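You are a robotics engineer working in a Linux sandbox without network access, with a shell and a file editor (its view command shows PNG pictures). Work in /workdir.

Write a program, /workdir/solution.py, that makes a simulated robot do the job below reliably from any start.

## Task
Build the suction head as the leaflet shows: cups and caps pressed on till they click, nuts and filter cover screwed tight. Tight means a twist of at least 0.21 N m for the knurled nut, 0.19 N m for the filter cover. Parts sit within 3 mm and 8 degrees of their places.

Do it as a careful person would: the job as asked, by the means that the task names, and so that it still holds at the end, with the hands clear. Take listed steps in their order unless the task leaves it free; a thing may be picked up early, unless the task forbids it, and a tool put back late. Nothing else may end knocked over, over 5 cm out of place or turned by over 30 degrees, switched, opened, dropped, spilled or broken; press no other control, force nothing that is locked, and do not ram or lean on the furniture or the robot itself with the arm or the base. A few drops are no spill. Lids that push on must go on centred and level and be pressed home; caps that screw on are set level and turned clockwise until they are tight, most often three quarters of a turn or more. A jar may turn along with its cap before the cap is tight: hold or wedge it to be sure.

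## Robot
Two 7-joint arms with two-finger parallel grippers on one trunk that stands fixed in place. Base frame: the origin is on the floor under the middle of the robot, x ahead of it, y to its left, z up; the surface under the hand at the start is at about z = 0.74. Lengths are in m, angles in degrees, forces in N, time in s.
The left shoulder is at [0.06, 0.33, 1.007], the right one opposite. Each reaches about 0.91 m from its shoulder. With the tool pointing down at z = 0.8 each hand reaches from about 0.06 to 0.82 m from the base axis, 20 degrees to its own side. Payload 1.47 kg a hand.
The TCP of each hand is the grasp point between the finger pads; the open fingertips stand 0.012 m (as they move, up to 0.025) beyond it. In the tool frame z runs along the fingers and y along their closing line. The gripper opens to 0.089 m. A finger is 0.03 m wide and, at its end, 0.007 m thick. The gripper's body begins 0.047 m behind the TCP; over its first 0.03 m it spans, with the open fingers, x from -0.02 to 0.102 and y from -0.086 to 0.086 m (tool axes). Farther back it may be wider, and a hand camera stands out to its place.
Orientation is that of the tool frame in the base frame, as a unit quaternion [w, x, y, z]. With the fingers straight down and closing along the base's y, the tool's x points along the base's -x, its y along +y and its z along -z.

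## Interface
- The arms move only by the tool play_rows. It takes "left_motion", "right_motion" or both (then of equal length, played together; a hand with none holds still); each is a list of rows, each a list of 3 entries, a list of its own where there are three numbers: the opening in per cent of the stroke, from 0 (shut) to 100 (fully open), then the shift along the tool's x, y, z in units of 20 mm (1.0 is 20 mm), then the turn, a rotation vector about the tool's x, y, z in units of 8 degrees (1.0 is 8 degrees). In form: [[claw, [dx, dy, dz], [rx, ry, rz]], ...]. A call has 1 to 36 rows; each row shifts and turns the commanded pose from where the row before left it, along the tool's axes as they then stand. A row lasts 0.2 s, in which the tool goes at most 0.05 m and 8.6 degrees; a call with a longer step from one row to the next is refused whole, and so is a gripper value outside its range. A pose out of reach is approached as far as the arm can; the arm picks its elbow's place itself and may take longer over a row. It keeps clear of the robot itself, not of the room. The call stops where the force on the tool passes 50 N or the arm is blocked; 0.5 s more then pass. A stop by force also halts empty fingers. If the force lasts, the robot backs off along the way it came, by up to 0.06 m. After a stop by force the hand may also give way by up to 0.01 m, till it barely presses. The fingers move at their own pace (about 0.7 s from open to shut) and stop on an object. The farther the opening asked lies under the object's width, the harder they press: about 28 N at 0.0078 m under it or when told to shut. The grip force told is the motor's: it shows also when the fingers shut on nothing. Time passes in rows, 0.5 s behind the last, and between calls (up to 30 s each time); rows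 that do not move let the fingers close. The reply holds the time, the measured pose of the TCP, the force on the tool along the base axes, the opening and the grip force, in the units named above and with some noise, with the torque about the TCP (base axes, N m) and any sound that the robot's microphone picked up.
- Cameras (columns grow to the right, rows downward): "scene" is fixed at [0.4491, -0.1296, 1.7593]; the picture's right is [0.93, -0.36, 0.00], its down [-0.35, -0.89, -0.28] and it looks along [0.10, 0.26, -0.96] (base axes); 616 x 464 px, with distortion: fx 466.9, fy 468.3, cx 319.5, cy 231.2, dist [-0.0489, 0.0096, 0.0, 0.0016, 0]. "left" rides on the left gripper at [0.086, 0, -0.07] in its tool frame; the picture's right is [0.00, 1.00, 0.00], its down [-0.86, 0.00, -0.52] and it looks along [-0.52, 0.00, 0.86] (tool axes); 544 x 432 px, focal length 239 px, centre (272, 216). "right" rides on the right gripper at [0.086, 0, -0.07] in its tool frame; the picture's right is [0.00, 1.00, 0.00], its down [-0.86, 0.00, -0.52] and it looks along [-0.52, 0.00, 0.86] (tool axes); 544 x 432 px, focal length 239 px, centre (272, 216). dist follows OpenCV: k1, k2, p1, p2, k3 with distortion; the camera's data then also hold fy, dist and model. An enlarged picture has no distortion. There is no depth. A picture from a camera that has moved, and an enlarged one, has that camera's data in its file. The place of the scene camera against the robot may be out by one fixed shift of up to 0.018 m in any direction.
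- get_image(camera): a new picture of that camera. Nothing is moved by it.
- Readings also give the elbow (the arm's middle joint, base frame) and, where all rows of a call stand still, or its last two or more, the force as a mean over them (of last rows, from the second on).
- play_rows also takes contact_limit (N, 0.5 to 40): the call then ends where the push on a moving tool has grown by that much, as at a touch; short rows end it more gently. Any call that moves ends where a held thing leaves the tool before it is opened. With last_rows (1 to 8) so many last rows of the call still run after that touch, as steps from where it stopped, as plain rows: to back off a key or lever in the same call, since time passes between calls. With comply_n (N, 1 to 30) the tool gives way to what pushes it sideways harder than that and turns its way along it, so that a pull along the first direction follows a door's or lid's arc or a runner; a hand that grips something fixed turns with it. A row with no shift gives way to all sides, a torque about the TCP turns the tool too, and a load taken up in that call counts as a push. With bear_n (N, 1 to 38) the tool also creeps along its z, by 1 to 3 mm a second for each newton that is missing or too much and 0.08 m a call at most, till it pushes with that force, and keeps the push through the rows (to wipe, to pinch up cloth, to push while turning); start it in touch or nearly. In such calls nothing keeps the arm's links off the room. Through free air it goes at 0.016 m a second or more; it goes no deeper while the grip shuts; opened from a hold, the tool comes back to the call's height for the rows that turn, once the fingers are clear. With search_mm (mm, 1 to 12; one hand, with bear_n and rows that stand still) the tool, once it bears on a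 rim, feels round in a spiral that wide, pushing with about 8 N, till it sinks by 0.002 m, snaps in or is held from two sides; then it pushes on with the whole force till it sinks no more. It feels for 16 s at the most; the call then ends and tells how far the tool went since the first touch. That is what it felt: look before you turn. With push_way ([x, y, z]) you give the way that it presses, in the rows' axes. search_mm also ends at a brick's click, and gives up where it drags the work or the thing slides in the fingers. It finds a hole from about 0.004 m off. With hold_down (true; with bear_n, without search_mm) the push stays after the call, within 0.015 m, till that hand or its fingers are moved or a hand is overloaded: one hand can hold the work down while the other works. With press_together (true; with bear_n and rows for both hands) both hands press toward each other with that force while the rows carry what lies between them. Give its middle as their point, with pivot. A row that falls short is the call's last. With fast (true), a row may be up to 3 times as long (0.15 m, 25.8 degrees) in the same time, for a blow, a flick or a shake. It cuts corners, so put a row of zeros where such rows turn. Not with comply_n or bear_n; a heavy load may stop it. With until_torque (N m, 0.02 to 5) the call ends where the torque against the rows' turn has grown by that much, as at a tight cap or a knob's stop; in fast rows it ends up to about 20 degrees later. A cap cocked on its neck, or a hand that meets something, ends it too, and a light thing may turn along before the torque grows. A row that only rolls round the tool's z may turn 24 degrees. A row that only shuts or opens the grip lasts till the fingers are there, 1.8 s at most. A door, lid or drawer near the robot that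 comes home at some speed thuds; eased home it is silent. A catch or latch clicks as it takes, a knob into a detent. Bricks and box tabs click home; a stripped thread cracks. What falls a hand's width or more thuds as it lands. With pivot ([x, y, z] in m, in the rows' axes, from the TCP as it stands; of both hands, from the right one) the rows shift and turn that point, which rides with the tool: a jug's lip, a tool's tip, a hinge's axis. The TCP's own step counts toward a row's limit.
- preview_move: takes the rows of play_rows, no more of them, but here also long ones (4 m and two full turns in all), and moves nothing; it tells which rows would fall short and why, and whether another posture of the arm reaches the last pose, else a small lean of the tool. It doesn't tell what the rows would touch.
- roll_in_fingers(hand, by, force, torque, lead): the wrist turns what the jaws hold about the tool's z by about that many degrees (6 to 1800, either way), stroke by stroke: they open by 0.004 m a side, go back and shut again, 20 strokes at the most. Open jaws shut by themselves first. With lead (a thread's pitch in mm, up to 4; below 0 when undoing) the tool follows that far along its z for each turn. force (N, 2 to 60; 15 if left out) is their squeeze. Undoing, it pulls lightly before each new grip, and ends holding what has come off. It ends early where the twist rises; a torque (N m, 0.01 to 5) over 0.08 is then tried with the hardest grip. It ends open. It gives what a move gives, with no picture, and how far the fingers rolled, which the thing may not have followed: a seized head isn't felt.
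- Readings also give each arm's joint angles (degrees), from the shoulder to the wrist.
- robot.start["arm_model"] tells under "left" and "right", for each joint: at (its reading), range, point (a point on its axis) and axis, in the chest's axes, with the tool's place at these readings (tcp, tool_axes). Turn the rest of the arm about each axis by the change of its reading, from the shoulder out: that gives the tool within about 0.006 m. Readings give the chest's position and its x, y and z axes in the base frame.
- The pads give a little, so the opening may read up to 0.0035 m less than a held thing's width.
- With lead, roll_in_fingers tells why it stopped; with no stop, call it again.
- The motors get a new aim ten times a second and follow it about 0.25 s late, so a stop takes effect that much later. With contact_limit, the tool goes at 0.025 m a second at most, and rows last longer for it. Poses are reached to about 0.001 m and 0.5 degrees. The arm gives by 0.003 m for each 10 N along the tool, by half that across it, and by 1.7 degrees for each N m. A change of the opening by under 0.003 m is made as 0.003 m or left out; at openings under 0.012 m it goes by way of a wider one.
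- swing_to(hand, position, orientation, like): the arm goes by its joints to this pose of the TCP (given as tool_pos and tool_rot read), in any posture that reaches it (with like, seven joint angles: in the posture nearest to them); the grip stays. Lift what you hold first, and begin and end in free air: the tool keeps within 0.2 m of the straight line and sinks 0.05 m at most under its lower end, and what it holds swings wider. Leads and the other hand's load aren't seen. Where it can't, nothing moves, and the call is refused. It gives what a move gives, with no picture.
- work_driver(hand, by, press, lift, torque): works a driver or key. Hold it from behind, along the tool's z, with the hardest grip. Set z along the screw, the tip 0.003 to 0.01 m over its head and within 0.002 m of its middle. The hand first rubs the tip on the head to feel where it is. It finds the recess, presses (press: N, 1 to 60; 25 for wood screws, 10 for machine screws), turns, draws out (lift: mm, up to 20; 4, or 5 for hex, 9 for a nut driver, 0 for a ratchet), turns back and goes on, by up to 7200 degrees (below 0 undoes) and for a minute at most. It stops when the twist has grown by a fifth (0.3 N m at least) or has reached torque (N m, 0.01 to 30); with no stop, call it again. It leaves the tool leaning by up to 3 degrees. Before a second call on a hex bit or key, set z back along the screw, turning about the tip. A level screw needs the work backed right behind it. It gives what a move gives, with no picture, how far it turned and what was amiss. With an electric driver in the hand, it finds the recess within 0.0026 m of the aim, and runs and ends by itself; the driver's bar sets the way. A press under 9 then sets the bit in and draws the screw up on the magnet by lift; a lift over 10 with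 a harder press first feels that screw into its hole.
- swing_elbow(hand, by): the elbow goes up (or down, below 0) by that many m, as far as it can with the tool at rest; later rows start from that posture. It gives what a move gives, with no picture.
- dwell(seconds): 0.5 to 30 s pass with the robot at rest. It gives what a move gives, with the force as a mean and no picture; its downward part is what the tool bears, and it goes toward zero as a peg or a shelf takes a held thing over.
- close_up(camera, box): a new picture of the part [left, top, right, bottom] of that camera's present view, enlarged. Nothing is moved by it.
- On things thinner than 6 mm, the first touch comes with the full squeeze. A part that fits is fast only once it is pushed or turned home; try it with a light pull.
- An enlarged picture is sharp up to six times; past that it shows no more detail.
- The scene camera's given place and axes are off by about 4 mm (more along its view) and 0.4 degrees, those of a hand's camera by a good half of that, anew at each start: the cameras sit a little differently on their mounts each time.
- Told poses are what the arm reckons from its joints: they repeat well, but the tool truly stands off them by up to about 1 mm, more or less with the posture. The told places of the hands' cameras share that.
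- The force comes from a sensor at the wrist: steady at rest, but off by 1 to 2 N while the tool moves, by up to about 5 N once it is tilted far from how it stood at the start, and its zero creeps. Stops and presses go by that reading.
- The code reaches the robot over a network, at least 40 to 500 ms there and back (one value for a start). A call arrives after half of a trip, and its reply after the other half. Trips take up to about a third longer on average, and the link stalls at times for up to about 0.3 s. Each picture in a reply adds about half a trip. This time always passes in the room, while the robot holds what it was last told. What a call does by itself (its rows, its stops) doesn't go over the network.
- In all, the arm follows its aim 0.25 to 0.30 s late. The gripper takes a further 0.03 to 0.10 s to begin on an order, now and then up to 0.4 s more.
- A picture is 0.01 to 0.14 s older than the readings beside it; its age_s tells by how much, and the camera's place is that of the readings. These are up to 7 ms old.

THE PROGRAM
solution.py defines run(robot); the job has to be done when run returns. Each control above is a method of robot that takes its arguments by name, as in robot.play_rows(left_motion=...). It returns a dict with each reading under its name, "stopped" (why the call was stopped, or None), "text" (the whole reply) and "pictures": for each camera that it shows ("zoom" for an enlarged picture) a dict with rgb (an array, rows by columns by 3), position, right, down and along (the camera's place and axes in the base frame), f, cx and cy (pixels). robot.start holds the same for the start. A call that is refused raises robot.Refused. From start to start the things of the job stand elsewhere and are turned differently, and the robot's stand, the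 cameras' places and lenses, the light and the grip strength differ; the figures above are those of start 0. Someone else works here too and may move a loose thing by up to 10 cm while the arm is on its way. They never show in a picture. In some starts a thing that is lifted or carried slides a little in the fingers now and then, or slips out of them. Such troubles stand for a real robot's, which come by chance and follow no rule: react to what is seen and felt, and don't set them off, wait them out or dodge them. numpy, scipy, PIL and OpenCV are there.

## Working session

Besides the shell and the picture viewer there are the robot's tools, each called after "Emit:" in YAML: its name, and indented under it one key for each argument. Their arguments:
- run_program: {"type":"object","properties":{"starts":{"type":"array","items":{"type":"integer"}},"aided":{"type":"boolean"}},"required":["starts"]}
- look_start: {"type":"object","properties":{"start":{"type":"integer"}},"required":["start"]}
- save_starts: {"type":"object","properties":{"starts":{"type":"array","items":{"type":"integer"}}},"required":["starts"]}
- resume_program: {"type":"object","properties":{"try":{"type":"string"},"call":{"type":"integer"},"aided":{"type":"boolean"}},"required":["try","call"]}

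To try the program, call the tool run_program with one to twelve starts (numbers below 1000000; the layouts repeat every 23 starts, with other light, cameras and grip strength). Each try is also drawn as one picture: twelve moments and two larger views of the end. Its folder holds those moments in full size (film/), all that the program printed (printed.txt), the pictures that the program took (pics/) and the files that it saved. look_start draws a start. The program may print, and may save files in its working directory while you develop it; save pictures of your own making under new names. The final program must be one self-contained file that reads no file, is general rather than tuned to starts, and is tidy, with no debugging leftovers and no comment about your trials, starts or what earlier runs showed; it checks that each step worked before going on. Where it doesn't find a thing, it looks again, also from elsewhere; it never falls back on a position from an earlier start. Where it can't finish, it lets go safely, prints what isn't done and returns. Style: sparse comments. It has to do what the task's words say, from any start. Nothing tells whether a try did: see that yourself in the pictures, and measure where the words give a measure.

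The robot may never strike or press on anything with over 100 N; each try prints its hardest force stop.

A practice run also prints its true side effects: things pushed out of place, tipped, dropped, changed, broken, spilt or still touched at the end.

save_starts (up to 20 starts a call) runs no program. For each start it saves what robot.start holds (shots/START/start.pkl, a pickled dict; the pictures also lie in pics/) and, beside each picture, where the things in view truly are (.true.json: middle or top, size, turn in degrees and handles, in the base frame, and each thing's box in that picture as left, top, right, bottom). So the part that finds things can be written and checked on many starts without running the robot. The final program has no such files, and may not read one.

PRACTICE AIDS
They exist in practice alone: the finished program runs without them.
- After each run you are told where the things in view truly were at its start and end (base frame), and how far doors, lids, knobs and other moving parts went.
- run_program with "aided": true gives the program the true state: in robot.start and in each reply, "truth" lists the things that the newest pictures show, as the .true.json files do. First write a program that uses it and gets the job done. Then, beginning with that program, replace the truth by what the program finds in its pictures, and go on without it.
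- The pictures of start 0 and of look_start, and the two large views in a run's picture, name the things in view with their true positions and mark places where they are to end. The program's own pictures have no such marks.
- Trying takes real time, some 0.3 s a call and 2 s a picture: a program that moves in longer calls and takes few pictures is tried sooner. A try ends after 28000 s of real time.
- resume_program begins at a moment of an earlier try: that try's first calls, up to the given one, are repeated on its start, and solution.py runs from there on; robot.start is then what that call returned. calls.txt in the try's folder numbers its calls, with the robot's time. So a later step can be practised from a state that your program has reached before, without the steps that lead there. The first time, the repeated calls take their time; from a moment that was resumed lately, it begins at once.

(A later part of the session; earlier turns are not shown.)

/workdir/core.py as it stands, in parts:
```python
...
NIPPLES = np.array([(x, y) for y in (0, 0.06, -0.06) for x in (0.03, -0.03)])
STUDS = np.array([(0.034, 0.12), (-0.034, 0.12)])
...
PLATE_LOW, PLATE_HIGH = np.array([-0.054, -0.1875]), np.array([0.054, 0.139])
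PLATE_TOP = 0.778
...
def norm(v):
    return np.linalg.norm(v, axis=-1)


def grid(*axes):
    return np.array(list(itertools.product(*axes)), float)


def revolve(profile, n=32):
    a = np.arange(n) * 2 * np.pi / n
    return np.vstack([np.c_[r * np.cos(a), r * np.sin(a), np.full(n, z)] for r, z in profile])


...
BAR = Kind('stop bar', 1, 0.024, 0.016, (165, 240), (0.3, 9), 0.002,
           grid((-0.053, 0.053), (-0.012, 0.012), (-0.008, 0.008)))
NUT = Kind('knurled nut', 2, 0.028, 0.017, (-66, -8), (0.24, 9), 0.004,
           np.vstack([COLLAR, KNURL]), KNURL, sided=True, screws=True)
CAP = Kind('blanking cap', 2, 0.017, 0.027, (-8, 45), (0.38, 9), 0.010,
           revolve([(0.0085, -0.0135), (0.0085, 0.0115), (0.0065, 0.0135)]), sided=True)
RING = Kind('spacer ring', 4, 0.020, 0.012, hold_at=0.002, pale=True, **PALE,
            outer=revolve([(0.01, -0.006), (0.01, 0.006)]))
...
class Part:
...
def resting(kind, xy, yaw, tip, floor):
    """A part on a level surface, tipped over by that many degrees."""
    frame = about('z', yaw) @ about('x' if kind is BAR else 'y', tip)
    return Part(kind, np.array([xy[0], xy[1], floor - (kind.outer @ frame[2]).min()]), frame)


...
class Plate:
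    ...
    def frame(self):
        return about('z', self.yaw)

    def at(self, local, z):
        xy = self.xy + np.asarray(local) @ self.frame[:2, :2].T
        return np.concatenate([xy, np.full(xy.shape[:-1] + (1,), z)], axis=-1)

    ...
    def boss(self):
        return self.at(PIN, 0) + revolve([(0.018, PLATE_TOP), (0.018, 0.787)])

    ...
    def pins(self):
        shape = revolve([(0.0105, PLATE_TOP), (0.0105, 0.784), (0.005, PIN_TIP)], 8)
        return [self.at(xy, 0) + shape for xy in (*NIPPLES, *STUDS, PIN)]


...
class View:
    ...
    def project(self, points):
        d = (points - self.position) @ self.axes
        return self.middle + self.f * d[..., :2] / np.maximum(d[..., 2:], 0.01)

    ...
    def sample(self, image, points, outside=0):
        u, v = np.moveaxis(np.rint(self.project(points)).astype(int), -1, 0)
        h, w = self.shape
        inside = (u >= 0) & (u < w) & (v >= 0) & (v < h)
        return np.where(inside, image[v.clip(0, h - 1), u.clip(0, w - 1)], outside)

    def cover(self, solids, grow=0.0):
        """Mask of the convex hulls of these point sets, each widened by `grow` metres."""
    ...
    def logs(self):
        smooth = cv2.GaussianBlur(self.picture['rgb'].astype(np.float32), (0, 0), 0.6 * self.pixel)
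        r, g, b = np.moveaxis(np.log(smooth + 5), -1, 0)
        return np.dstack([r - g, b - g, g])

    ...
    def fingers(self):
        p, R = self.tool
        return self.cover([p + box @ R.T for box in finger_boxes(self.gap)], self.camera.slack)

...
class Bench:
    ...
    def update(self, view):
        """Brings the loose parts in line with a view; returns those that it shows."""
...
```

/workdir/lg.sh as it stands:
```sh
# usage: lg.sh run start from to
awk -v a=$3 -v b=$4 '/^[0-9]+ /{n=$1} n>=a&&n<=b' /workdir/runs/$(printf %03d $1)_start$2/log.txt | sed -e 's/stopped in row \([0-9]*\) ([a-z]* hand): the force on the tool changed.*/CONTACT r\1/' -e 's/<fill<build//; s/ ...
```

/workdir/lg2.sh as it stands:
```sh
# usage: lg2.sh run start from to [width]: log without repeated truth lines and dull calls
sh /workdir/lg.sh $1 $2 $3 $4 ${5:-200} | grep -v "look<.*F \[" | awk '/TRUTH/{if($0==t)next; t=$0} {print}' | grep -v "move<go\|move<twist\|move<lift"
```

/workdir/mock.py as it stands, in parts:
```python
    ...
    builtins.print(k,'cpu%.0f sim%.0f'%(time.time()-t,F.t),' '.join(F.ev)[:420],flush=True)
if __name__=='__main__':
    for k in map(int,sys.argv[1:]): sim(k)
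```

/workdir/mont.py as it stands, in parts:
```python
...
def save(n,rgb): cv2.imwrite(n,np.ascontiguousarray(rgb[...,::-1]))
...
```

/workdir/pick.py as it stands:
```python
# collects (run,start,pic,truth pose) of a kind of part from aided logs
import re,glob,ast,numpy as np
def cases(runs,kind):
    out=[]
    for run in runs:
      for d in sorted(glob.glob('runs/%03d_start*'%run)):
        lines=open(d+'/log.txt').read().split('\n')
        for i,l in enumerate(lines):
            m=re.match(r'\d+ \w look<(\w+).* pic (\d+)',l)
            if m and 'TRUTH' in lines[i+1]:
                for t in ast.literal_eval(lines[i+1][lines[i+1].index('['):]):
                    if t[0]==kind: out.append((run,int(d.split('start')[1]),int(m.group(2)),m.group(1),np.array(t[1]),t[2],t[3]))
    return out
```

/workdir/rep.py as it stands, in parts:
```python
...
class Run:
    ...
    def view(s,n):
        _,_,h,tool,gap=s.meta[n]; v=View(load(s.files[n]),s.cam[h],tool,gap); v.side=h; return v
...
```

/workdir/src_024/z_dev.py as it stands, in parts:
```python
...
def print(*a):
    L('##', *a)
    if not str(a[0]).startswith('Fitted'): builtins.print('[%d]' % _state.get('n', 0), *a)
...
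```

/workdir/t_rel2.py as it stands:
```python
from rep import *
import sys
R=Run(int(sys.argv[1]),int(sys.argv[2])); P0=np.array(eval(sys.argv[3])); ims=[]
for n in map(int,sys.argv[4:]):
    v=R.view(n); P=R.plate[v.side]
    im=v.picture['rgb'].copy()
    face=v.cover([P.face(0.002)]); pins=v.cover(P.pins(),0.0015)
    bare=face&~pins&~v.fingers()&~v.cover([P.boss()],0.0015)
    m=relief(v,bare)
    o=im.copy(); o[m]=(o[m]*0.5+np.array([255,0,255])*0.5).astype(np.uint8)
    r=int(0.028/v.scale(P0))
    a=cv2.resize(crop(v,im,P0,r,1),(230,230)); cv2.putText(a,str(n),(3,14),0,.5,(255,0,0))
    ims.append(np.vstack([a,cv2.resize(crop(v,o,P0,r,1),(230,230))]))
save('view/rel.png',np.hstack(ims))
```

View /workdir/view/rel_a.png

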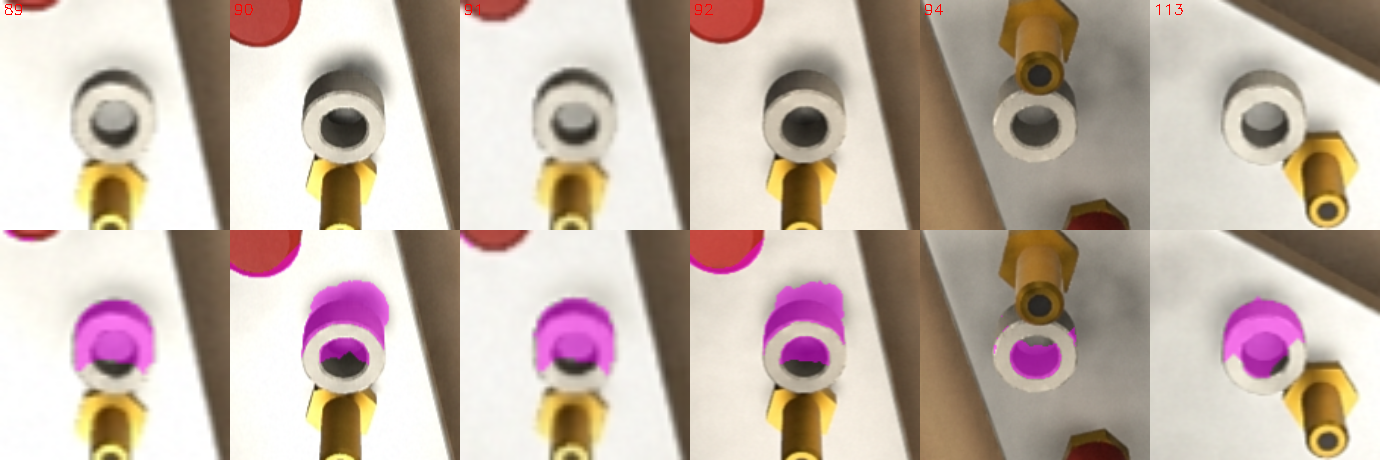

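View /workdir/view/rel.png

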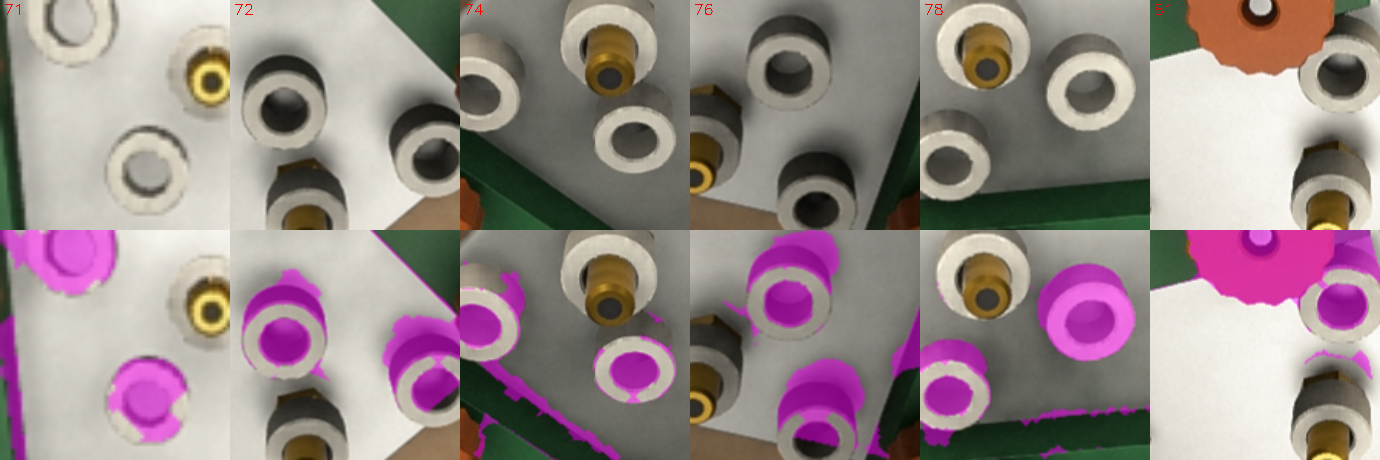

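```bash
cd /workdir && sh lg2.sh 24 103 350 590 300 | grep -E "TRUTH|##|pic " | sed -E 's/(cup|filter|cover) \[[^]]*\] up[-0-9.]* d[0-9.]*;? ?//g' | cut -c1-220 | awk '/TRUTH/{n++; if(n%3!=1)next} {print}' | head -60; python - <<'EOF'
from pick import cases
import collections
d=collections.defaultdict(list)
for run,st,n,who,P,yaw,tilt in cases([15,16,17,18,21,22,24],'ring'):
    if P[2]>0.775 and not (tilt<5 and abs(P[2]-0.789)<0.0015) and P[2]<0.8: d[run,st,tuple(P.round(3)),tilt].append(n)
for k,v in d.items(): print(k[0],k[1],[float(x) for x in k[2]],k[3],len(v),v[:8])
EOF
```

```text
## DROP spacer ring at [0.613 0.1857 0.8345]
 TRUTH pic [('ring', [0.49, 0.38, 0.746], -103.0, 0), ('ring', [0.795, 0.374, 0.746], -95.0, 0), ('ring', [0.712, 0.02, 0.746], -90.0, 0), ('ring', [0.589, 0.193, 0.787], 39.0, 90)]
358 l look<is_on<regain<fit pic 48
## Setback: the spacer ring slipped out of the fingers.
362 l look<recover pic 49
365 l look<approach pic 50
 TRUTH pic [('ring', [0.49, 0.38, 0.746], -103.0, 0), ('ring', [0.795, 0.374, 0.746], -95.0, 0), ('ring', [0.63, 0.185, 0.817], -89.0, 0), ('ring', [0.589, 0.193, 0.787], 39.0, 90)]
378 l look<is_on pic 51
## Fitted: spacer ring.
383 l look<approach pic 52
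## DROP spacer ring at [0.5674 0.205 0.8471]
 TRUTH pic [('ring', [0.566, 0.207, 0.784], -99.0, 0), ('ring', [0.795, 0.374, 0.746], -95.0, 0), ('ring', [0.631, 0.185, 0.789], -89.0, 0), ('ring', [0.589, 0.193, 0.787], 39.0, 90)]
396 l look<is_on<regain<fit pic 53
## Setback: the spacer ring slipped out of the fingers.
400 l look<recover pic 54
403 l look<overview<search<recover pic 55
406 l look<overview<search<recover pic 56
409 l look<approach pic 57
## The spacer ring is not where it was; looking again.
412 l look<approach pic 58
415 l look<approach pic 59
 TRUTH pic [('ring', [0.566, 0.207, 0.784], -99.0, 0), ('ring', [0.569, 0.185, 0.834], -110.0, 0), ('ring', [0.631, 0.185, 0.789], -89.0, 0), ('ring', [0.589, 0.193, 0.787], 39.0, 90)]
 TRUTH pic [('ring', [0.566, 0.207, 0.784], -99.0, 0), ('ring', [0.57, 0.184, 0.797], -110.0, 0), ('ring', [0.631, 0.185, 0.789], -89.0, 0), ('ring', [0.589, 0.193, 0.787], 39.0, 90)]
## The spacer ring has not found its seat; feeling for it.
 TRUTH pic [('ring', [0.567, 0.207, 0.784], -99.0, 1), ('ring', [0.571, 0.185, 0.794], -110.0, 2), ('ring', [0.631, 0.185, 0.789], -89.0, 0), ('ring', [0.597, 0.199, 0.787], 45.0, 90)]
## Setback: the spacer ring does not go onto its seat.
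 TRUTH pic [('ring', [0.567, 0.207, 0.784], -99.0, 0), ('ring', [0.55, 0.4, 0.826], -96.0, 0), ('ring', [0.631, 0.185, 0.789], -89.0, 0), ('ring', [0.597, 0.199, 0.787], 45.0, 90)]
 TRUTH pic [('ring', [0.567, 0.207, 0.784], -99.0, 0), ('ring', [0.55, 0.4, 0.746], -96.0, 0), ('ring', [0.631, 0.185, 0.789], -89.0, 0), ('ring', [0.597, 0.199, 0.787], 45.0, 90)]
440 l look<approach pic 60
 TRUTH pic [('ring', [0.567, 0.207, 0.784], -99.0, 0), ('ring', [0.551, 0.4, 0.847], -96.0, 0), ('ring', [0.631, 0.185, 0.789], -89.0, 0), ('ring', [0.597, 0.199, 0.787], 45.0, 90)]
 TRUTH pic [('ring', [0.567, 0.207, 0.784], -99.0, 0), ('ring', [0.57, 0.185, 0.82], -97.0, 0), ('ring', [0.631, 0.185, 0.789], -89.0, 0), ('ring', [0.597, 0.199, 0.787], 45.0, 90)]
## The spacer ring has not found its seat; feeling for it.
 TRUTH pic [('ring', [0.568, 0.208, 0.784], -99.0, 2), ('ring', [0.57, 0.185, 0.796], -97.0, 2), ('ring', [0.631, 0.185, 0.789], -89.0, 0), ('ring', [0.597, 0.199, 0.787], 45.0, 90)]
 TRUTH pic [('ring', [0.568, 0.208, 0.784], -99.0, 0), ('ring', [0.568, 0.185, 0.856], -97.0, 2), ('ring', [0.631, 0.185, 0.789], -89.0, 0), ('ring', [0.597, 0.199, 0.787], 45.0, 90)]
## Setback: the spacer ring does not go onto its seat.
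 TRUTH pic [('ring', [0.568, 0.208, 0.784], -99.0, 0), ('ring', [0.55, 0.399, 0.763], -97.0, 0), ('ring', [0.631, 0.185, 0.789], -89.0, 0), ('ring', [0.597, 0.199, 0.787], 45.0, 90)]
 TRUTH pic [('ring', [0.568, 0.208, 0.784], -99.0, 0), ('ring', [0.549, 0.4, 0.746], -97.0, 0), ('ring', [0.631, 0.185, 0.789], -89.0, 0), ('ring', [0.597, 0.199, 0.787], 45.0, 90)]
466 l look<approach pic 61
 TRUTH pic [('ring', [0.568, 0.208, 0.784], -99.0, 0), ('ring', [0.57, 0.184, 0.846], -97.0, 0), ('ring', [0.631, 0.185, 0.789], -89.0, 0), ('ring', [0.597, 0.199, 0.787], 45.0, 90)]
 TRUTH pic [('ring', [0.568, 0.208, 0.784], -98.0, 0), ('ring', [0.57, 0.184, 0.795], -97.0, 0), ('ring', [0.631, 0.185, 0.789], -89.0, 0), ('ring', [0.597, 0.199, 0.787], 45.0, 90)]
## The spacer ring has not found its seat; feeling for it.
 TRUTH pic [('ring', [0.569, 0.208, 0.784], -98.0, 1), ('ring', [0.57, 0.185, 0.794], -96.0, 2), ('ring', [0.631, 0.185, 0.789], -89.0, 0), ('ring', [0.598, 0.2, 0.787], 45.0, 90)]
## Setback: the spacer ring does not go onto its seat.
 TRUTH pic [('ring', [0.569, 0.208, 0.784], -98.0, 0), ('ring', [0.55, 0.399, 0.761], -97.0, 0), ('ring', [0.631, 0.185, 0.789], -89.0, 0), ('ring', [0.598, 0.2, 0.787], 45.0, 90)]
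491 l look<approach pic 62
 TRUTH pic [('ring', [0.569, 0.208, 0.784], -98.0, 0), ('ring', [0.55, 0.399, 0.746], -97.0, 0), ('ring', [0.631, 0.185, 0.789], -89.0, 0), ('ring', [0.598, 0.2, 0.787], 45.0, 90)]
 TRUTH pic [('ring', [0.569, 0.208, 0.784], -98.0, 0), ('ring', [0.57, 0.185, 0.846], -97.0, 0), ('ring', [0.631, 0.185, 0.789], -89.0, 0), ('ring', [0.598, 0.2, 0.787], 45.0, 90)]
 TRUTH pic [('ring', [0.569, 0.208, 0.784], -98.0, 0), ('ring', [0.57, 0.184, 0.794], -97.0, 0), ('ring', [0.631, 0.185, 0.789], -89.0, 0), ('ring', [0.598, 0.2, 0.787], 45.0, 90)]
## The spacer ring has not found its seat; feeling for it.
 TRUTH pic [('ring', [0.568, 0.209, 0.784], -96.0, 0), ('ring', [0.57, 0.184, 0.794], -96.0, 1), ('ring', [0.631, 0.185, 0.789], -89.0, 0), ('ring', [0.598, 0.2, 0.787], 45.0, 90)]
## Setback: the spacer ring does not go onto its seat.
 TRUTH pic [('ring', [0.568, 0.209, 0.784], -96.0, 0), ('ring', [0.55, 0.399, 0.761], -97.0, 0), ('ring', [0.631, 0.185, 0.789], -89.0, 0), ('ring', [0.598, 0.2, 0.787], 45.0, 90)]
516 l look<approach pic 63
 TRUTH pic [('ring', [0.568, 0.209, 0.784], -96.0, 0), ('ring', [0.55, 0.399, 0.847], -97.0, 0), ('ring', [0.631, 0.185, 0.789], -89.0, 0), ('ring', [0.598, 0.2, 0.787], 45.0, 90)]
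 TRUTH pic [('ring', [0.568, 0.209, 0.784], -96.0, 0), ('ring', [0.571, 0.184, 0.817], -97.0, 0), ('ring', [0.631, 0.185, 0.789], -89.0, 0), ('ring', [0.598, 0.2, 0.787], 45.0, 90)]
## The spacer ring has not found its seat; feeling for it.
 TRUTH pic [('ring', [0.569, 0.209, 0.784], -95.0, 0), ('ring', [0.57, 0.185, 0.793], -96.0, 3), ('ring', [0.631, 0.185, 0.789], -89.0, 0), ('ring', [0.598, 0.2, 0.787], 45.0, 90)]
## Setback: the spacer ring does not go onto its seat.
 TRUTH pic [('ring', [0.57, 0.209, 0.784], -95.0, 0), ('ring', [0.551, 0.399, 0.826], -97.0, 0), ('ring', [0.631, 0.185, 0.789], -89.0, 0), ('ring', [0.598, 0.2, 0.787], 45.0, 90)]
 TRUTH pic [('ring', [0.57, 0.209, 0.784], -95.0, 0), ('ring', [0.551, 0.4, 0.746], -97.0, 0), ('ring', [0.631, 0.185, 0.789], -89.0, 0), ('ring', [0.598, 0.2, 0.787], 45.0, 90)]Traceback (most recent call last):
  File "<stdin>", line 4, in <module>
  File "/workdir/pick.py", line 7, in cases
    lines=open(d+'/log.txt').read().split('\n')
          ~~~~^^^^^^^^^^^^^^
FileNotFoundError: [Errno 2] No such file or directory: 'runs/015_start104/log.txt'
```

```bash
cd /workdir && ls runs | cut -c1-3 | uniq -c | tr '\n' ' '; sed -i "s/        lines=open(d+'\/log.txt')/        if not glob.glob(d+'\/log.txt'): continue\n        lines=open(d+'\/log.txt')/" pick.py; python - <<'EOF'
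from pick import cases
import collections
d=collections.defaultdict(list)
for run,st,n,who,P,yaw,tilt in cases([14,15,16,17,18,21,22,24],'ring'):
    if P[2]>0.775 and not (tilt<5 and abs(P[2]-0.789)<0.0015) and P[2]<0.8: d[run,st,tuple(P.round(2)),round(tilt/20)*20].append(n)
for k,v in d.items(): print(k[0],k[1],[float(x) for x in k[2]],k[3],len(v),v[:10])
EOF
python t_rel2.py 24 103 "(0.582,0.198,0.786)" 49 51 53 54 57 58
```

```text
      1 003       1 004       1 005       4 006       1 007       4 009       1 010       2 011       4 012       8 013       1 014       1 015       1 016       1 017       1 018      12 019       6 020       6 021       6 022      12 023       8 024 21 8 [0.62, 0.11, 0.78] 0 19 [136, 137, 138, 139, 140, 141, 142, 143, 144, 145]
24 100 [0.64, 0.17, 0.78] 0 50 [65, 66, 67, 68, 70, 71, 72, 73, 74, 75]
24 100 [0.61, 0.15, 0.78] 0 11 [70, 71, 72, 73, 74, 75, 76, 77, 78, 79]
24 100 [0.64, 0.03, 0.78] 0 27 [88, 89, 90, 91, 92, 93, 94, 95, 96, 97]
24 102 [0.61, 0.08, 0.78] 0 11 [55, 56, 57, 58, 62, 63, 64, 65, 66, 67]
24 103 [0.59, 0.19, 0.79] 80 11 [48, 49, 50, 51, 53, 54, 55, 56, 57, 58]
24 103 [0.57, 0.21, 0.78] 0 13 [53, 54, 55, 56, 57, 58, 59, 60, 61, 62]
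24 103 [0.6, 0.2, 0.79] 80 6 [60, 61, 62, 63, 64, 65]
24 6 [0.55, 0.02, 0.78] 180 65 [80, 81, 82, 83, 84, 85, 86, 87, 88, 89]
```

View /workdir/view/rel.png

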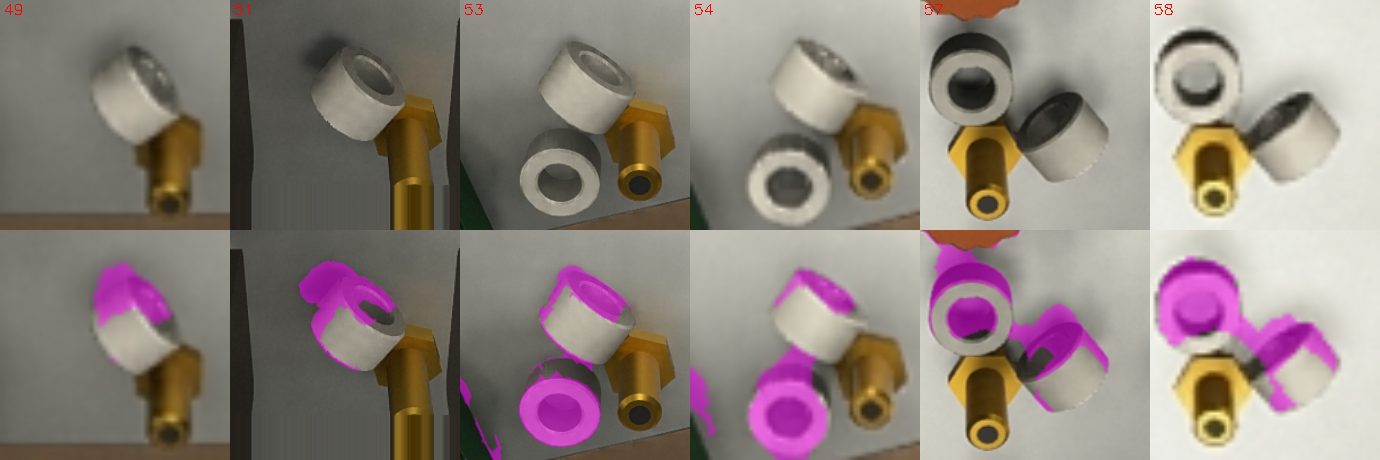

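```bash
cd /workdir && cat > t_rim.py <<'EOF'
from rep import *
from pick import cases
import sys,collections,time
BORE=float(sys.argv[1]) if len(sys.argv)>1 else 0.0056
T=float(sys.argv[2]) if len(sys.argv)>2 else 0.08
def edge_field(view, scale):
    sigma = max(0.6 * view.pixel, 0.0003 / scale)
    gx, gy = (ndimage.gaussian_filter(view.logs[..., 2], sigma, order=order) for order in ((0, 1), (1, 0)))
    step = (gx + 1j * gy) * 2.5 * sigma
    return step ** 2 / (np.abs(step) ** 2 + T ** 2)

def rim_match(view, field, hidden, ring, shifts):
    axis, out = ring.frame[:, 2], revolve([(1, 0)], 20) @ ring.frame.T
    centres = ring.centre + shifts[:, None]
    eye = view.position - centres
    near = np.sign(eye @ axis)[..., None] * 0.006 * axis
    points = np.hstack([centres + near + 0.01 * out, centres + near + BORE * out, centres - near + 0.01 * out])
    along = np.tile(np.cross(axis, out), (3, 1))
    way = (view.project(points + 0.0005 * along) - view.project(points)) @ (1, 1j)
    weight = np.abs(way)
    weight[:, 40:] *= eye[:, 0] @ out.T > 0
    shows = ~view.sample(hidden, points, True)
    fit = -(view.sample(field, points) * np.conj(way / np.abs(way)) ** 2).real
    return (np.where(shows, fit, 0.3) * weight).sum(1) / weight.sum(1)

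def find_rings(view, plate, hidden):
    spots = plate.at(grid(*(np.arange(a - 0.002, b + 0.002, 0.001) for a, b in zip(PLATE_LOW, PLATE_HIGH))), PLATE_TOP + 0.01)
    spots = spots[~view.sample(hidden, spots, True)]
    if not len(spots): return []
    scale=min(view.scale(s) for s in spots[::50])
    field = edge_field(view, scale)
    busy = cv2.blur(np.abs(field)*~hidden, (int(0.02/scale),)*2)
    spots = spots[view.sample(busy,spots)>0.15] * (1, 1, 0)
    if not len(spots): return []
    poses=[resting(RING,(0,0),yaw,tip,PLATE_TOP) for yaw,tip in [(0,0)]+[(y,90) for y in range(0,180,15)]]
    S=np.array([rim_match(view,field,hidden,p,spots) for p in poses])
    out=[]
    for _ in range(3):
        i,j=np.unravel_index(S.argmax(),S.shape)
        best=None
        for dy in ((0,) if i==0 else (-7,-3.5,0,3.5,7)):
            p=resting(RING,spots[j],0 if i==0 else 15*(i-1)+dy,0 if i==0 else 90,PLATE_TOP)
            sh=grid(*[np.linspace(-.001,.001,9)]*2,(0,)); s=rim_match(view,field,hidden,p,sh)
            if best is None or s.max()>best[0]: best=s.max(),replace(p,centre=p.centre+sh[s.argmax()])
        out.append(best+(S[i,j],len(spots))); S[:,norm(spots-spots[j])<0.014]=-1
    return out
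if __name__=='__main__':
  by=collections.defaultdict(list); RR={}
  for run,st,n,who,P,yaw,tilt in cases([21,24],'ring'):
    if P[2]>0.775 and P[2]<0.8: by[run,st,n].append((P,yaw,tilt,tilt<5 and abs(P[2]-0.789)<0.0015))
  rows=[]; per=collections.Counter()
  for (run,st,n),L in by.items():
    if all(x[3] for x in L): continue
    R=RR.get((run,st)) or Run(run,st); RR[run,st]=R; v=R.view(n); pl=R.plate[v.side]
    loose=[x for x in L if not x[3]]
    if min(v.scale(x[0]) for x in loose)>0.0009: continue
    key=(run,st,len(loose),v.f>300); per[key]+=1
    if per[key]>10: continue
    fitted=[resting(RING,x[0],0,0,0.783) for x in L if x[3]]+[Part(k,pl.at(xy,z),pl.frame) for k,xy,z in [(BAR,STUDS.mean(0),.786),(NUT,STUDS[0],.802),(NUT,STUDS[1],.802),(CAP,NIPPLES[0],.797),(CAP,NIPPLES[1],.797)]]
    hidden=v.fingers()|v.cover([p.points() for p in fitted],0.0025)|v.cover(pl.pins(),0.0015)|v.cover([pl.boss()],0.0015)
    t=time.time(); res=find_rings(v,pl,hidden); t=time.time()-t
    txt=[]
    for s,p,s0,ns in res:
        d=min(loose,key=lambda x:norm(x[0]-p.centre)); e=norm(d[0]-p.centre)
        good=e<0.003 and p.lying==(45<d[2]<135); rows.append((good,s,e,v.scale(p.centre),p.lying))
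        txt.append('%s%.2f(%.2f)%s'%('L' if p.lying else 'U',s,s0,' e%.1f'%(e*1e3) if e<0.008 else ' -'))
    vis=[('L' if 45<x[2]<135 else 'U')+'%.1f'%(1-v.sample(hidden,resting(RING,x[0],0,0,PLATE_TOP).points(),True).mean()) for x in loose]
    print(run,st,n,'sc%.2f'%(1e3*v.scale(loose[0][0])),vis,txt,'%.1fs'%t)
EOF
python t_rim.py
```

```text
21 8 136 sc0.17 ['U0.0'] [] 0.2s
21 8 137 sc0.70 ['U1.0'] ['U0.56(0.56) e0.6', 'L0.67(0.51) -', 'L0.55(0.49) -'] 6.1s
24 100 65 sc0.24 ['U1.0'] ['U0.80(0.62) e0.4', 'L0.38(0.36) -', 'L0.38(0.35) -'] 0.6s
24 100 67 sc0.35 ['U0.0'] [] 0.0s
24 100 68 sc0.24 ['U1.0'] ['U0.81(0.72) e0.3', 'L0.40(0.38) -', 'L0.38(0.38) -'] 0.6s
24 100 70 sc0.22 ['U0.0', 'U1.0'] ['U0.73(0.70) e0.9', 'L0.32(0.31) -', 'L0.29(0.25) -'] 0.3s
24 100 71 sc0.83 ['U1.0', 'U1.0'] ['L0.83(0.83) -', 'L0.82(0.82) -', 'L0.82(0.82) -'] 2.9s
24 100 72 sc0.39 ['U0.8', 'U1.0'] ['U0.85(0.83) e0.8', 'U0.87(0.82) e0.4', 'L0.65(0.65) -'] 1.2s
24 100 74 sc0.34 ['U0.8', 'U0.8'] ['U0.83(0.81) e0.8', 'U0.74(0.71) e0.3', 'L0.55(0.51) -'] 0.9s
24 100 76 sc0.42 ['U0.9', 'U1.0'] ['U0.88(0.85) e0.3', 'U0.82(0.72) e0.6', 'L0.60(0.58) -'] 1.5s
24 100 78 sc0.39 ['U0.8', 'U1.0'] ['U0.92(0.86) e0.6', 'U0.77(0.72) e0.4', 'L0.49(0.46) -'] 1.1s
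24 100 80 sc0.29 ['U1.0', 'U1.0'] ['U0.88(0.83) e1.0', 'U0.80(0.68) e0.4', 'L0.45(0.41) -'] 1.1s
24 100 81 sc0.36 ['U0.6'] ['L0.84(0.84) -', 'L0.84(0.83) -', 'L0.84(0.83) -'] 0.9s
24 100 83 sc0.46 ['U0.0'] [] 0.0s
24 100 85 sc0.46 ['U0.0'] [] 0.0s
24 100 86 sc0.21 ['U0.2'] ['L0.53(0.46) -', 'L0.56(0.40) -', 'L0.40(0.38) -'] 0.2s
24 100 88 sc0.14 ['U0.0', 'U0.8'] ['L0.86(0.85) -', 'L0.82(0.81) -', 'L0.81(0.80) -'] 0.6s
24 100 89 sc0.61 ['U0.0', 'U0.8'] ['L0.87(0.86) -', 'L0.83(0.83) -', 'L0.82(0.81) -'] 3.4s
24 100 90 sc0.23 ['U0.0', 'U0.8'] ['L0.85(0.84) -', 'L0.82(0.81) -', 'L0.80(0.79) -'] 0.9s
24 100 91 sc0.74 ['U0.6', 'U0.8'] ['L0.85(0.85) -', 'L0.84(0.84) -', 'L0.83(0.82) -'] 6.0s
24 100 92 sc0.22 ['U0.0', 'U0.8'] ['L0.85(0.85) -', 'L0.81(0.80) -', 'L0.81(0.80) -'] 0.9s
24 100 93 sc0.72 ['U0.4', 'U0.8'] ['L0.85(0.85) -', 'L0.83(0.83) -', 'L0.81(0.81) -'] 5.5s
24 100 94 sc0.50 ['U0.2', 'U0.7'] ['U0.66(0.58) e0.2', 'L0.47(0.42) -', 'L0.39(0.39) -'] 1.1s
24 100 102 sc1.08 ['U0.9', 'U0.8'] ['U0.85(0.81) e0.8', 'L0.47(0.46) e6.0', 'L0.49(0.45) -'] 1.8s
24 100 115 sc0.60 ['U0.0'] [] 0.0s
24 100 116 sc0.36 ['U0.0'] ['L0.25(0.23) -', 'L0.26(0.23) -', 'L0.25(0.22) -'] 0.2s
24 102 55 sc0.24 ['U1.0'] ['U0.72(0.65) e0.4', 'L0.39(0.36) -', 'L0.32(0.30) -'] 0.5s
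24 102 57 sc0.42 ['U0.0'] [] 0.0s
24 102 58 sc0.22 ['U0.9'] ['U0.76(0.60) e0.7', 'L0.48(0.47) -', 'L0.40(0.35) -'] 0.5s
24 102 62 sc0.32 ['U0.0'] ['L0.69(0.67) -', 'L0.64(0.63) -', 'L0.65(0.63) -'] 0.5s
24 102 64 sc0.36 ['U0.9'] ['U0.85(0.81) e0.4', 'L0.52(0.45) -', 'L0.47(0.43) -'] 0.7s
24 102 68 sc0.36 ['U0.8'] ['U0.74(0.71) e0.3', 'L0.61(0.61) -', 'L0.58(0.51) -'] 1.0s
24 103 48 sc0.27 ['L0.8'] ['L0.47(0.40) e2.0', 'L0.39(0.39) -', 'L0.41(0.37) -'] 0.6s
24 103 50 sc0.43 ['L0.0'] ['L0.27(0.24) -', 'L0.23(0.21) -', 'L0.13(0.09) -'] 0.5s
24 103 51 sc0.27 ['L0.8'] ['L0.52(0.48) e1.3', 'L0.47(0.42) -', 'L0.46(0.40) -'] 0.8s
24 103 53 sc0.25 ['U0.9', 'L0.8'] ['U0.89(0.87) e0.8', 'L0.65(0.54) e1.4', 'L0.39(0.38) -'] 0.9s
24 103 54 sc0.93 ['U0.9', 'L0.8'] ['U0.87(0.87) e0.5', 'L0.78(0.78) -', 'L0.81(0.65) -'] 1.5s
24 103 57 sc0.36 ['U0.8', 'L0.8'] ['U0.79(0.70) e0.7', 'L0.51(0.49) -', 'L0.59(0.47) -'] 1.1s
24 103 59 sc0.12 ['U0.0', 'L0.0'] [] 0.1s
24 103 60 sc0.41 ['U0.0', 'L0.0'] [] 0.0s
24 103 61 sc0.41 ['U0.0', 'L0.0'] [] 0.0s
24 103 62 sc0.41 ['U0.0', 'L0.0'] [] 0.0s
24 103 63 sc0.41 ['U0.0', 'L0.0'] [] 0.0s
24 103 64 sc0.41 ['U0.0', 'L0.0'] [] 0.0s
24 103 65 sc0.41 ['U0.0', 'L0.0'] [] 0.0s
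24 6 80 sc0.26 ['U0.8'] ['U0.79(0.77) e0.2', 'L0.49(0.44) -', 'L0.42(0.35) -'] 0.2s
24 6 82 sc0.28 ['U0.9'] ['U0.92(0.91) e0.2', 'L0.54(0.54) -', 'L0.52(0.47) -'] 0.6s
24 6 83 sc0.86 ['U1.0'] ['U0.91(0.86) e0.4', 'L0.50(0.48) -', 'L0.48(0.45) -'] 4.8s
24 6 86 sc0.32 ['U0.8'] ['U0.63(0.61) e0.4', 'L0.49(0.48) -', 'L0.30(0.27) -'] 0.2s
24 6 90 sc0.44 ['U1.0'] ['U0.94(0.91) e0.1', 'L0.47(0.45) -', 'L0.49(0.43) -'] 0.8s
24 6 94 sc0.33 ['U0.8'] ['U0.64(0.60) e1.2', 'L0.47(0.40) -', 'L0.27(0.24) -'] 0.2s
24 6 100 sc0.31 ['U0.8'] ['U0.62(0.60) e0.6', 'L0.50(0.45) -', 'L0.28(0.24) -'] 0.6s
24 6 101 sc0.89 ['U0.9'] ['U0.70(0.68) e0.9', 'L0.53(0.51) -', 'L0.56(0.47) -'] 4.4s
24 6 106 sc0.57 ['U0.6'] ['L0.82(0.81) -', 'L0.80(0.80) -', 'L0.80(0.80) -'] 0.8s
24 6 107 sc0.61 ['U0.8'] ['U0.85(0.85) e0.3', 'L0.82(0.81) -', 'L0.82(0.81) -'] 1.1s
24 6 108 sc0.32 ['U0.8'] ['U0.66(0.60) e0.9', 'L0.49(0.40) -', 'U0.26(0.26) -'] 0.2s
24 6 114 sc0.78 ['U1.0'] ['U0.91(0.91) e0.2', 'L0.66(0.45) -', 'L0.64(0.43) -'] 1.1s
24 6 138 sc0.89 ['U0.9'] ['U0.70(0.67) e0.9', 'L0.58(0.48) -', 'L0.44(0.40) -'] 2.7s
```

```bash
cd /workdir && cat > t_rim2.py <<'EOF'
from t_rim import *
R=Run(24,103); ims=[]
for n in (48,51,53,57):
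    v=R.view(n); im=v.picture['rgb'].copy(); P=np.array([0.589,0.193,0.787])
    f=edge_field(v,v.scale(P)); hid=v.fingers()|v.cover(R.plate[v.side].pins(),0.0015)
    best=None
    for yaw in range(0,180,3):
        p=resting(RING,P,yaw,90,PLATE_TOP); sh=grid(*[np.linspace(-.003,.003,25)]*2,(0,-0.0005,-.001)); s=rim_match(v,f,hid,p,sh)
        if best is None or s.max()>best[0]: best=s.max(),yaw,replace(p,centre=p.centre+sh[s.argmax()])
    p=best[2]; print(n,best[:2],p.centre)
    r=int(0.018/v.scale(P)); k=160/r; c=np.rint(v.project(P))
    a=cv2.resize(cv2.getRectSubPix(im,(2*r+1,2*r+1),tuple(c)),None,fx=k,fy=k); b=cv2.resize(cv2.getRectSubPix((np.abs(f)*255).astype(np.uint8),(2*r+1,2*r+1),tuple(c)),None,fx=k,fy=k)
    for q in v.project(p.points(revolve([(0.01,.006),(0.01,-.006),(BORE,.006),(BORE,-.006)],20))): cv2.circle(a,tuple(np.rint((q-c+r+.5)*k).astype(int).tolist()),1,(255,0,255),-1)
    ims.append(np.vstack([a[:320,:320],np.dstack([b[:320,:320]]*3)]))
save('view/rel.png',np.hstack(ims))
EOF
python t_rim2.py
```

```text
48 (np.float64(0.4979187260045967), 129) [0.588  0.1925 0.787 ]
51 (np.float64(0.5224026834686677), 126) [0.5897 0.1935 0.7875]
53 (np.float64(0.6740837480169033), 129) [0.5882 0.1925 0.787 ]
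57 (np.float64(0.5678714430535368), 126) [0.5885 0.1925 0.787 ]
```

View /workdir/view/rel.png

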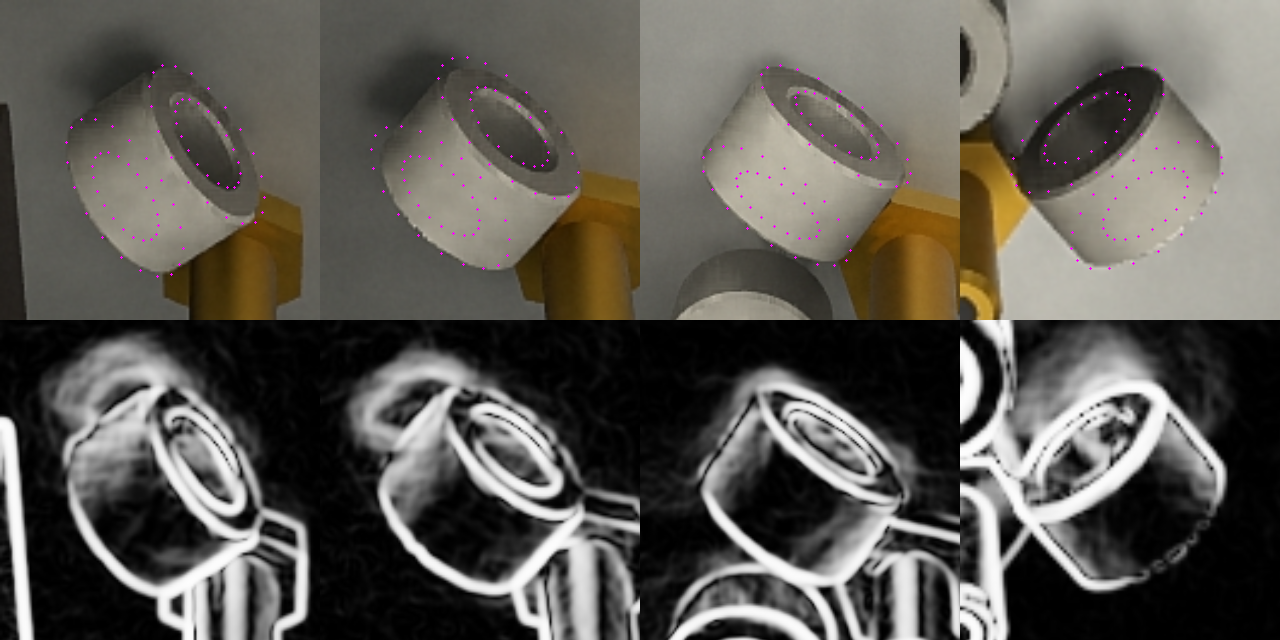

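```bash
cd /workdir && cat > t_rim.py <<'EOF'
from rep import *
from pick import cases
import sys,collections,time
A=dict(BORE=0.0056,OUT=0.0094,T=0.06,SIG=0.0003,MIX=0.5,SMOOTH=0.0003,V=0)
for a in sys.argv[1:]: k,x=a.split('='); A[k]=float(x)
globals().update(A)
def edge_field(view, scale):
    sigma = max(0.6 * view.pixel, SIG / scale)
    gx, gy = (ndimage.gaussian_filter(view.logs[..., 2], sigma, order=order) for order in ((0, 1), (1, 0)))
    step = (gx + 1j * gy) * 2.5 * sigma
    power = ndimage.gaussian_filter(np.abs(step) ** 2, SMOOTH/scale)
    return ndimage.gaussian_filter(step ** 2, SMOOTH/scale) / (power + T ** 2)

def rim_match(view, field, hidden, ring, shifts):
    axis, out = ring.frame[:, 2], revolve([(1, 0)], 20) @ ring.frame.T
    centres = ring.centre + shifts[:, None]
    eye = view.position - centres
    near = np.sign(eye @ axis)[..., None] * 0.006 * axis
    side = np.cross(eye, axis); side *= OUT / norm(side)[...,None]
    line = np.outer(np.linspace(-0.004,0.004,4), axis)
    points = np.hstack([centres + near + OUT * out, centres + near + BORE * out, centres - near + OUT * out, centres+side+line, centres-side+line])
    along = np.vstack([np.cross(axis, out)]*3+[axis]*8)
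    way = (view.project(points + 0.0005 * along) - view.project(points)) @ (1, 1j)
    weight = np.abs(way)
    weight[:, 40:60] *= eye[:, 0] @ out.T > 0
    if not ring.lying: weight[:,40:]=0
    shows = ~view.sample(hidden, points, True)
    turn=np.conj(way / np.abs(way)) ** 2
    fit = np.where(shows,-(view.sample(field, points) * turn).real,0.3)
    mean=(fit * weight).sum(1) / weight.sum(1)
    if ring.lying: return mean-MIX*np.maximum(mean-np.minimum(fit[:,60:64].mean(1),fit[:,64:].mean(1)),0)
    return mean

def find_rings(view, plate, hidden):
    spots = plate.at(grid(*(np.arange(a - 0.002, b + 0.002, 0.001) for a, b in zip(PLATE_LOW, PLATE_HIGH))), PLATE_TOP + 0.01)
    spots = spots[~view.sample(hidden, spots, True)]
    if not len(spots): return []
    scale=min(view.scale(s) for s in spots[::50])
    field = edge_field(view, scale)
    busy = cv2.blur(np.abs(field)*~hidden, (int(0.02/scale),)*2)
    spots = spots[view.sample(busy,spots)>0.25] * (1, 1, 0)
    if not len(spots): return []
    poses=[resting(RING,(0,0),yaw,tip,PLATE_TOP-0.0005*(tip>0)) for yaw,tip in [(0,0)]+[(y,90) for y in range(0,180,15)]]
    S=np.array([rim_match(view,field,hidden,p,spots) for p in poses])
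    out=[]
    for _ in range(3):
        i,j=np.unravel_index(S.argmax(),S.shape)
        best=None
        for dy in ((0,) if i==0 else (-7,-3.5,0,3.5,7)):
            p=resting(RING,spots[j],0 if i==0 else 15*(i-1)+dy,0 if i==0 else 90,PLATE_TOP-0.0005*(i>0))
            sh=grid(*[np.linspace(-.001,.001,9)]*2,(0,)); s=rim_match(view,field,hidden,p,sh)
            if best is None or s.max()>best[0]: best=s.max(),replace(p,centre=p.centre+sh[s.argmax()])
        out.append(best+(S[i,j],len(spots))); S[:,norm(spots-spots[j])<0.014]=-1
    return out
if __name__=='__main__':
  by=collections.defaultdict(list); RR={}
  for run,st,n,who,P,yaw,tilt in cases([21,24],'ring'):
    if P[2]>0.775 and P[2]<0.8: by[run,st,n].append((P,yaw,tilt,tilt<5 and abs(P[2]-0.789)<0.0015))
  rows=[]; per=collections.Counter()
  for (run,st,n),L in by.items():
    if all(x[3] for x in L): continue
    R=RR.get((run,st)) or Run(run,st); RR[run,st]=R; v=R.view(n); pl=R.plate[v.side]
    loose=[x for x in L if not x[3]]
    if min(v.scale(x[0]) for x in loose)>0.001: continue
    key=(run,st,len(loose),v.f>300); per[key]+=1
    if per[key]>8: continue
    fitted=[resting(RING,x[0],0,0,0.783) for x in L if x[3]]+[Part(k,pl.at(xy,z),pl.frame) for k,xy,z in [(BAR,STUDS.mean(0),.786),(NUT,STUDS[0],.802),(NUT,STUDS[1],.802),(CAP,NIPPLES[0],.797),(CAP,NIPPLES[1],.797)]]
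    hidden=v.fingers()|v.cover([p.points() for p in fitted],0.0025)|v.cover(pl.pins(),0.0015)|v.cover([pl.boss()],0.0015)
    t=time.time(); res=find_rings(v,pl,hidden); t=time.time()-t
    txt=[]
    for s,p,s0,ns in res:
        d=min(loose,key=lambda x:norm(x[0]-p.centre)); e=norm(d[0]-p.centre)
        good=e<0.003 and p.lying==(45<d[2]<135); rows.append((good,p.lying,s,e,v.scale(p.centre),'%d:%d'%(st,n),p.centre))
        txt.append('%s%.2f(%.2f)%s'%('L' if p.lying else 'U',s,s0,' e%.1f'%(e*1e3) if e<0.008 else ' -'))
    vis=[('L' if 45<x[2]<135 else 'U')+'%.1f'%(1-v.sample(hidden,resting(RING,x[0],0,0,PLATE_TOP).points(),True).mean()) for x in loose]
    if V: print(run,st,n,'sc%.2f'%(1e3*v.scale(loose[0][0])),vis,txt,'%.1fs'%t)
  print(A)
  for g in (1,0):
    for l in (0,1):
        r=sorted((x for x in rows if x[0]==g and x[1]==l),key=lambda x:x[2]*(1 if g else -1))
        print('good' if g else 'false','lying' if l else 'up',len(r),' '.join('%.2f(%s|%.1f)'%(x[2],x[5],x[4]*1e3) for x in r[:8]), 'err %.2f'%(1e3*np.mean([x[3] for x in r])) if g else '')
EOF
(python t_rim.py > m0.txt & python t_rim.py SMOOTH=0.0005 SIG=0.00015 T=0.04 > m1.txt; wait); cat m0.txt m1.txt
```

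```text
{'BORE': 0.0056, 'OUT': 0.0094, 'T': 0.06, 'SIG': 0.0003, 'MIX': 0.5, 'SMOOTH': 0.0003, 'V': 0}
good up 51 0.55(100:91|0.7) 0.62(102:56|0.9) 0.63(8:137|0.7) 0.63(6:94|0.3) 0.64(100:89|0.9) 0.64(6:100|0.3) 0.64(6:86|0.3) 0.65(100:71|0.9) err 0.62
good lying 5 0.42(103:48|0.3) 0.45(103:54|0.9) 0.46(103:51|0.3) 0.50(103:53|0.2) 0.62(103:57|0.4) err 0.70
false up 42 0.59(6:95|1.1) 0.59(6:132|1.1) 0.54(6:109|1.1) 0.53(100:102|0.8) 0.50(6:101|1.1) 0.46(6:95|1.2) 0.45(103:53|0.3) 0.45(6:132|1.2) 
false lying 49 0.46(102:68|0.4) 0.46(6:122|1.1) 0.43(100:86|0.2) 0.38(100:93|0.7) 0.38(100:81|0.4) 0.37(100:71|0.8) 0.37(6:81|0.7) 0.36(103:57|0.3) 
{'BORE': 0.0056, 'OUT': 0.0094, 'T': 0.04, 'SIG': 0.00015, 'MIX': 0.5, 'SMOOTH': 0.0005, 'V': 0}
good up 50 0.63(100:91|0.7) 0.63(6:94|0.3) 0.64(6:100|0.3) 0.64(6:86|0.3) 0.66(100:90|0.4) 0.66(6:106|0.6) 0.68(100:91|1.0) 0.69(6:132|0.9) err 0.62
good lying 5 0.43(103:48|0.3) 0.46(103:51|0.3) 0.47(103:54|0.9) 0.50(103:53|0.2) 0.64(103:57|0.4) err 0.76
false up 55 0.67(100:102|0.8) 0.66(100:89|0.9) 0.64(6:132|1.1) 0.62(6:95|1.1) 0.58(6:109|1.1) 0.51(6:95|1.2) 0.50(6:122|1.1) 0.50(6:132|1.2) 
false lying 40 0.45(100:93|0.7) 0.43(100:86|0.2) 0.42(102:68|0.4) 0.41(100:88|0.2) 0.38(100:65|0.2) 0.38(100:71|0.8) 0.37(6:81|0.7) 0.37(100:81|0.4) 
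```

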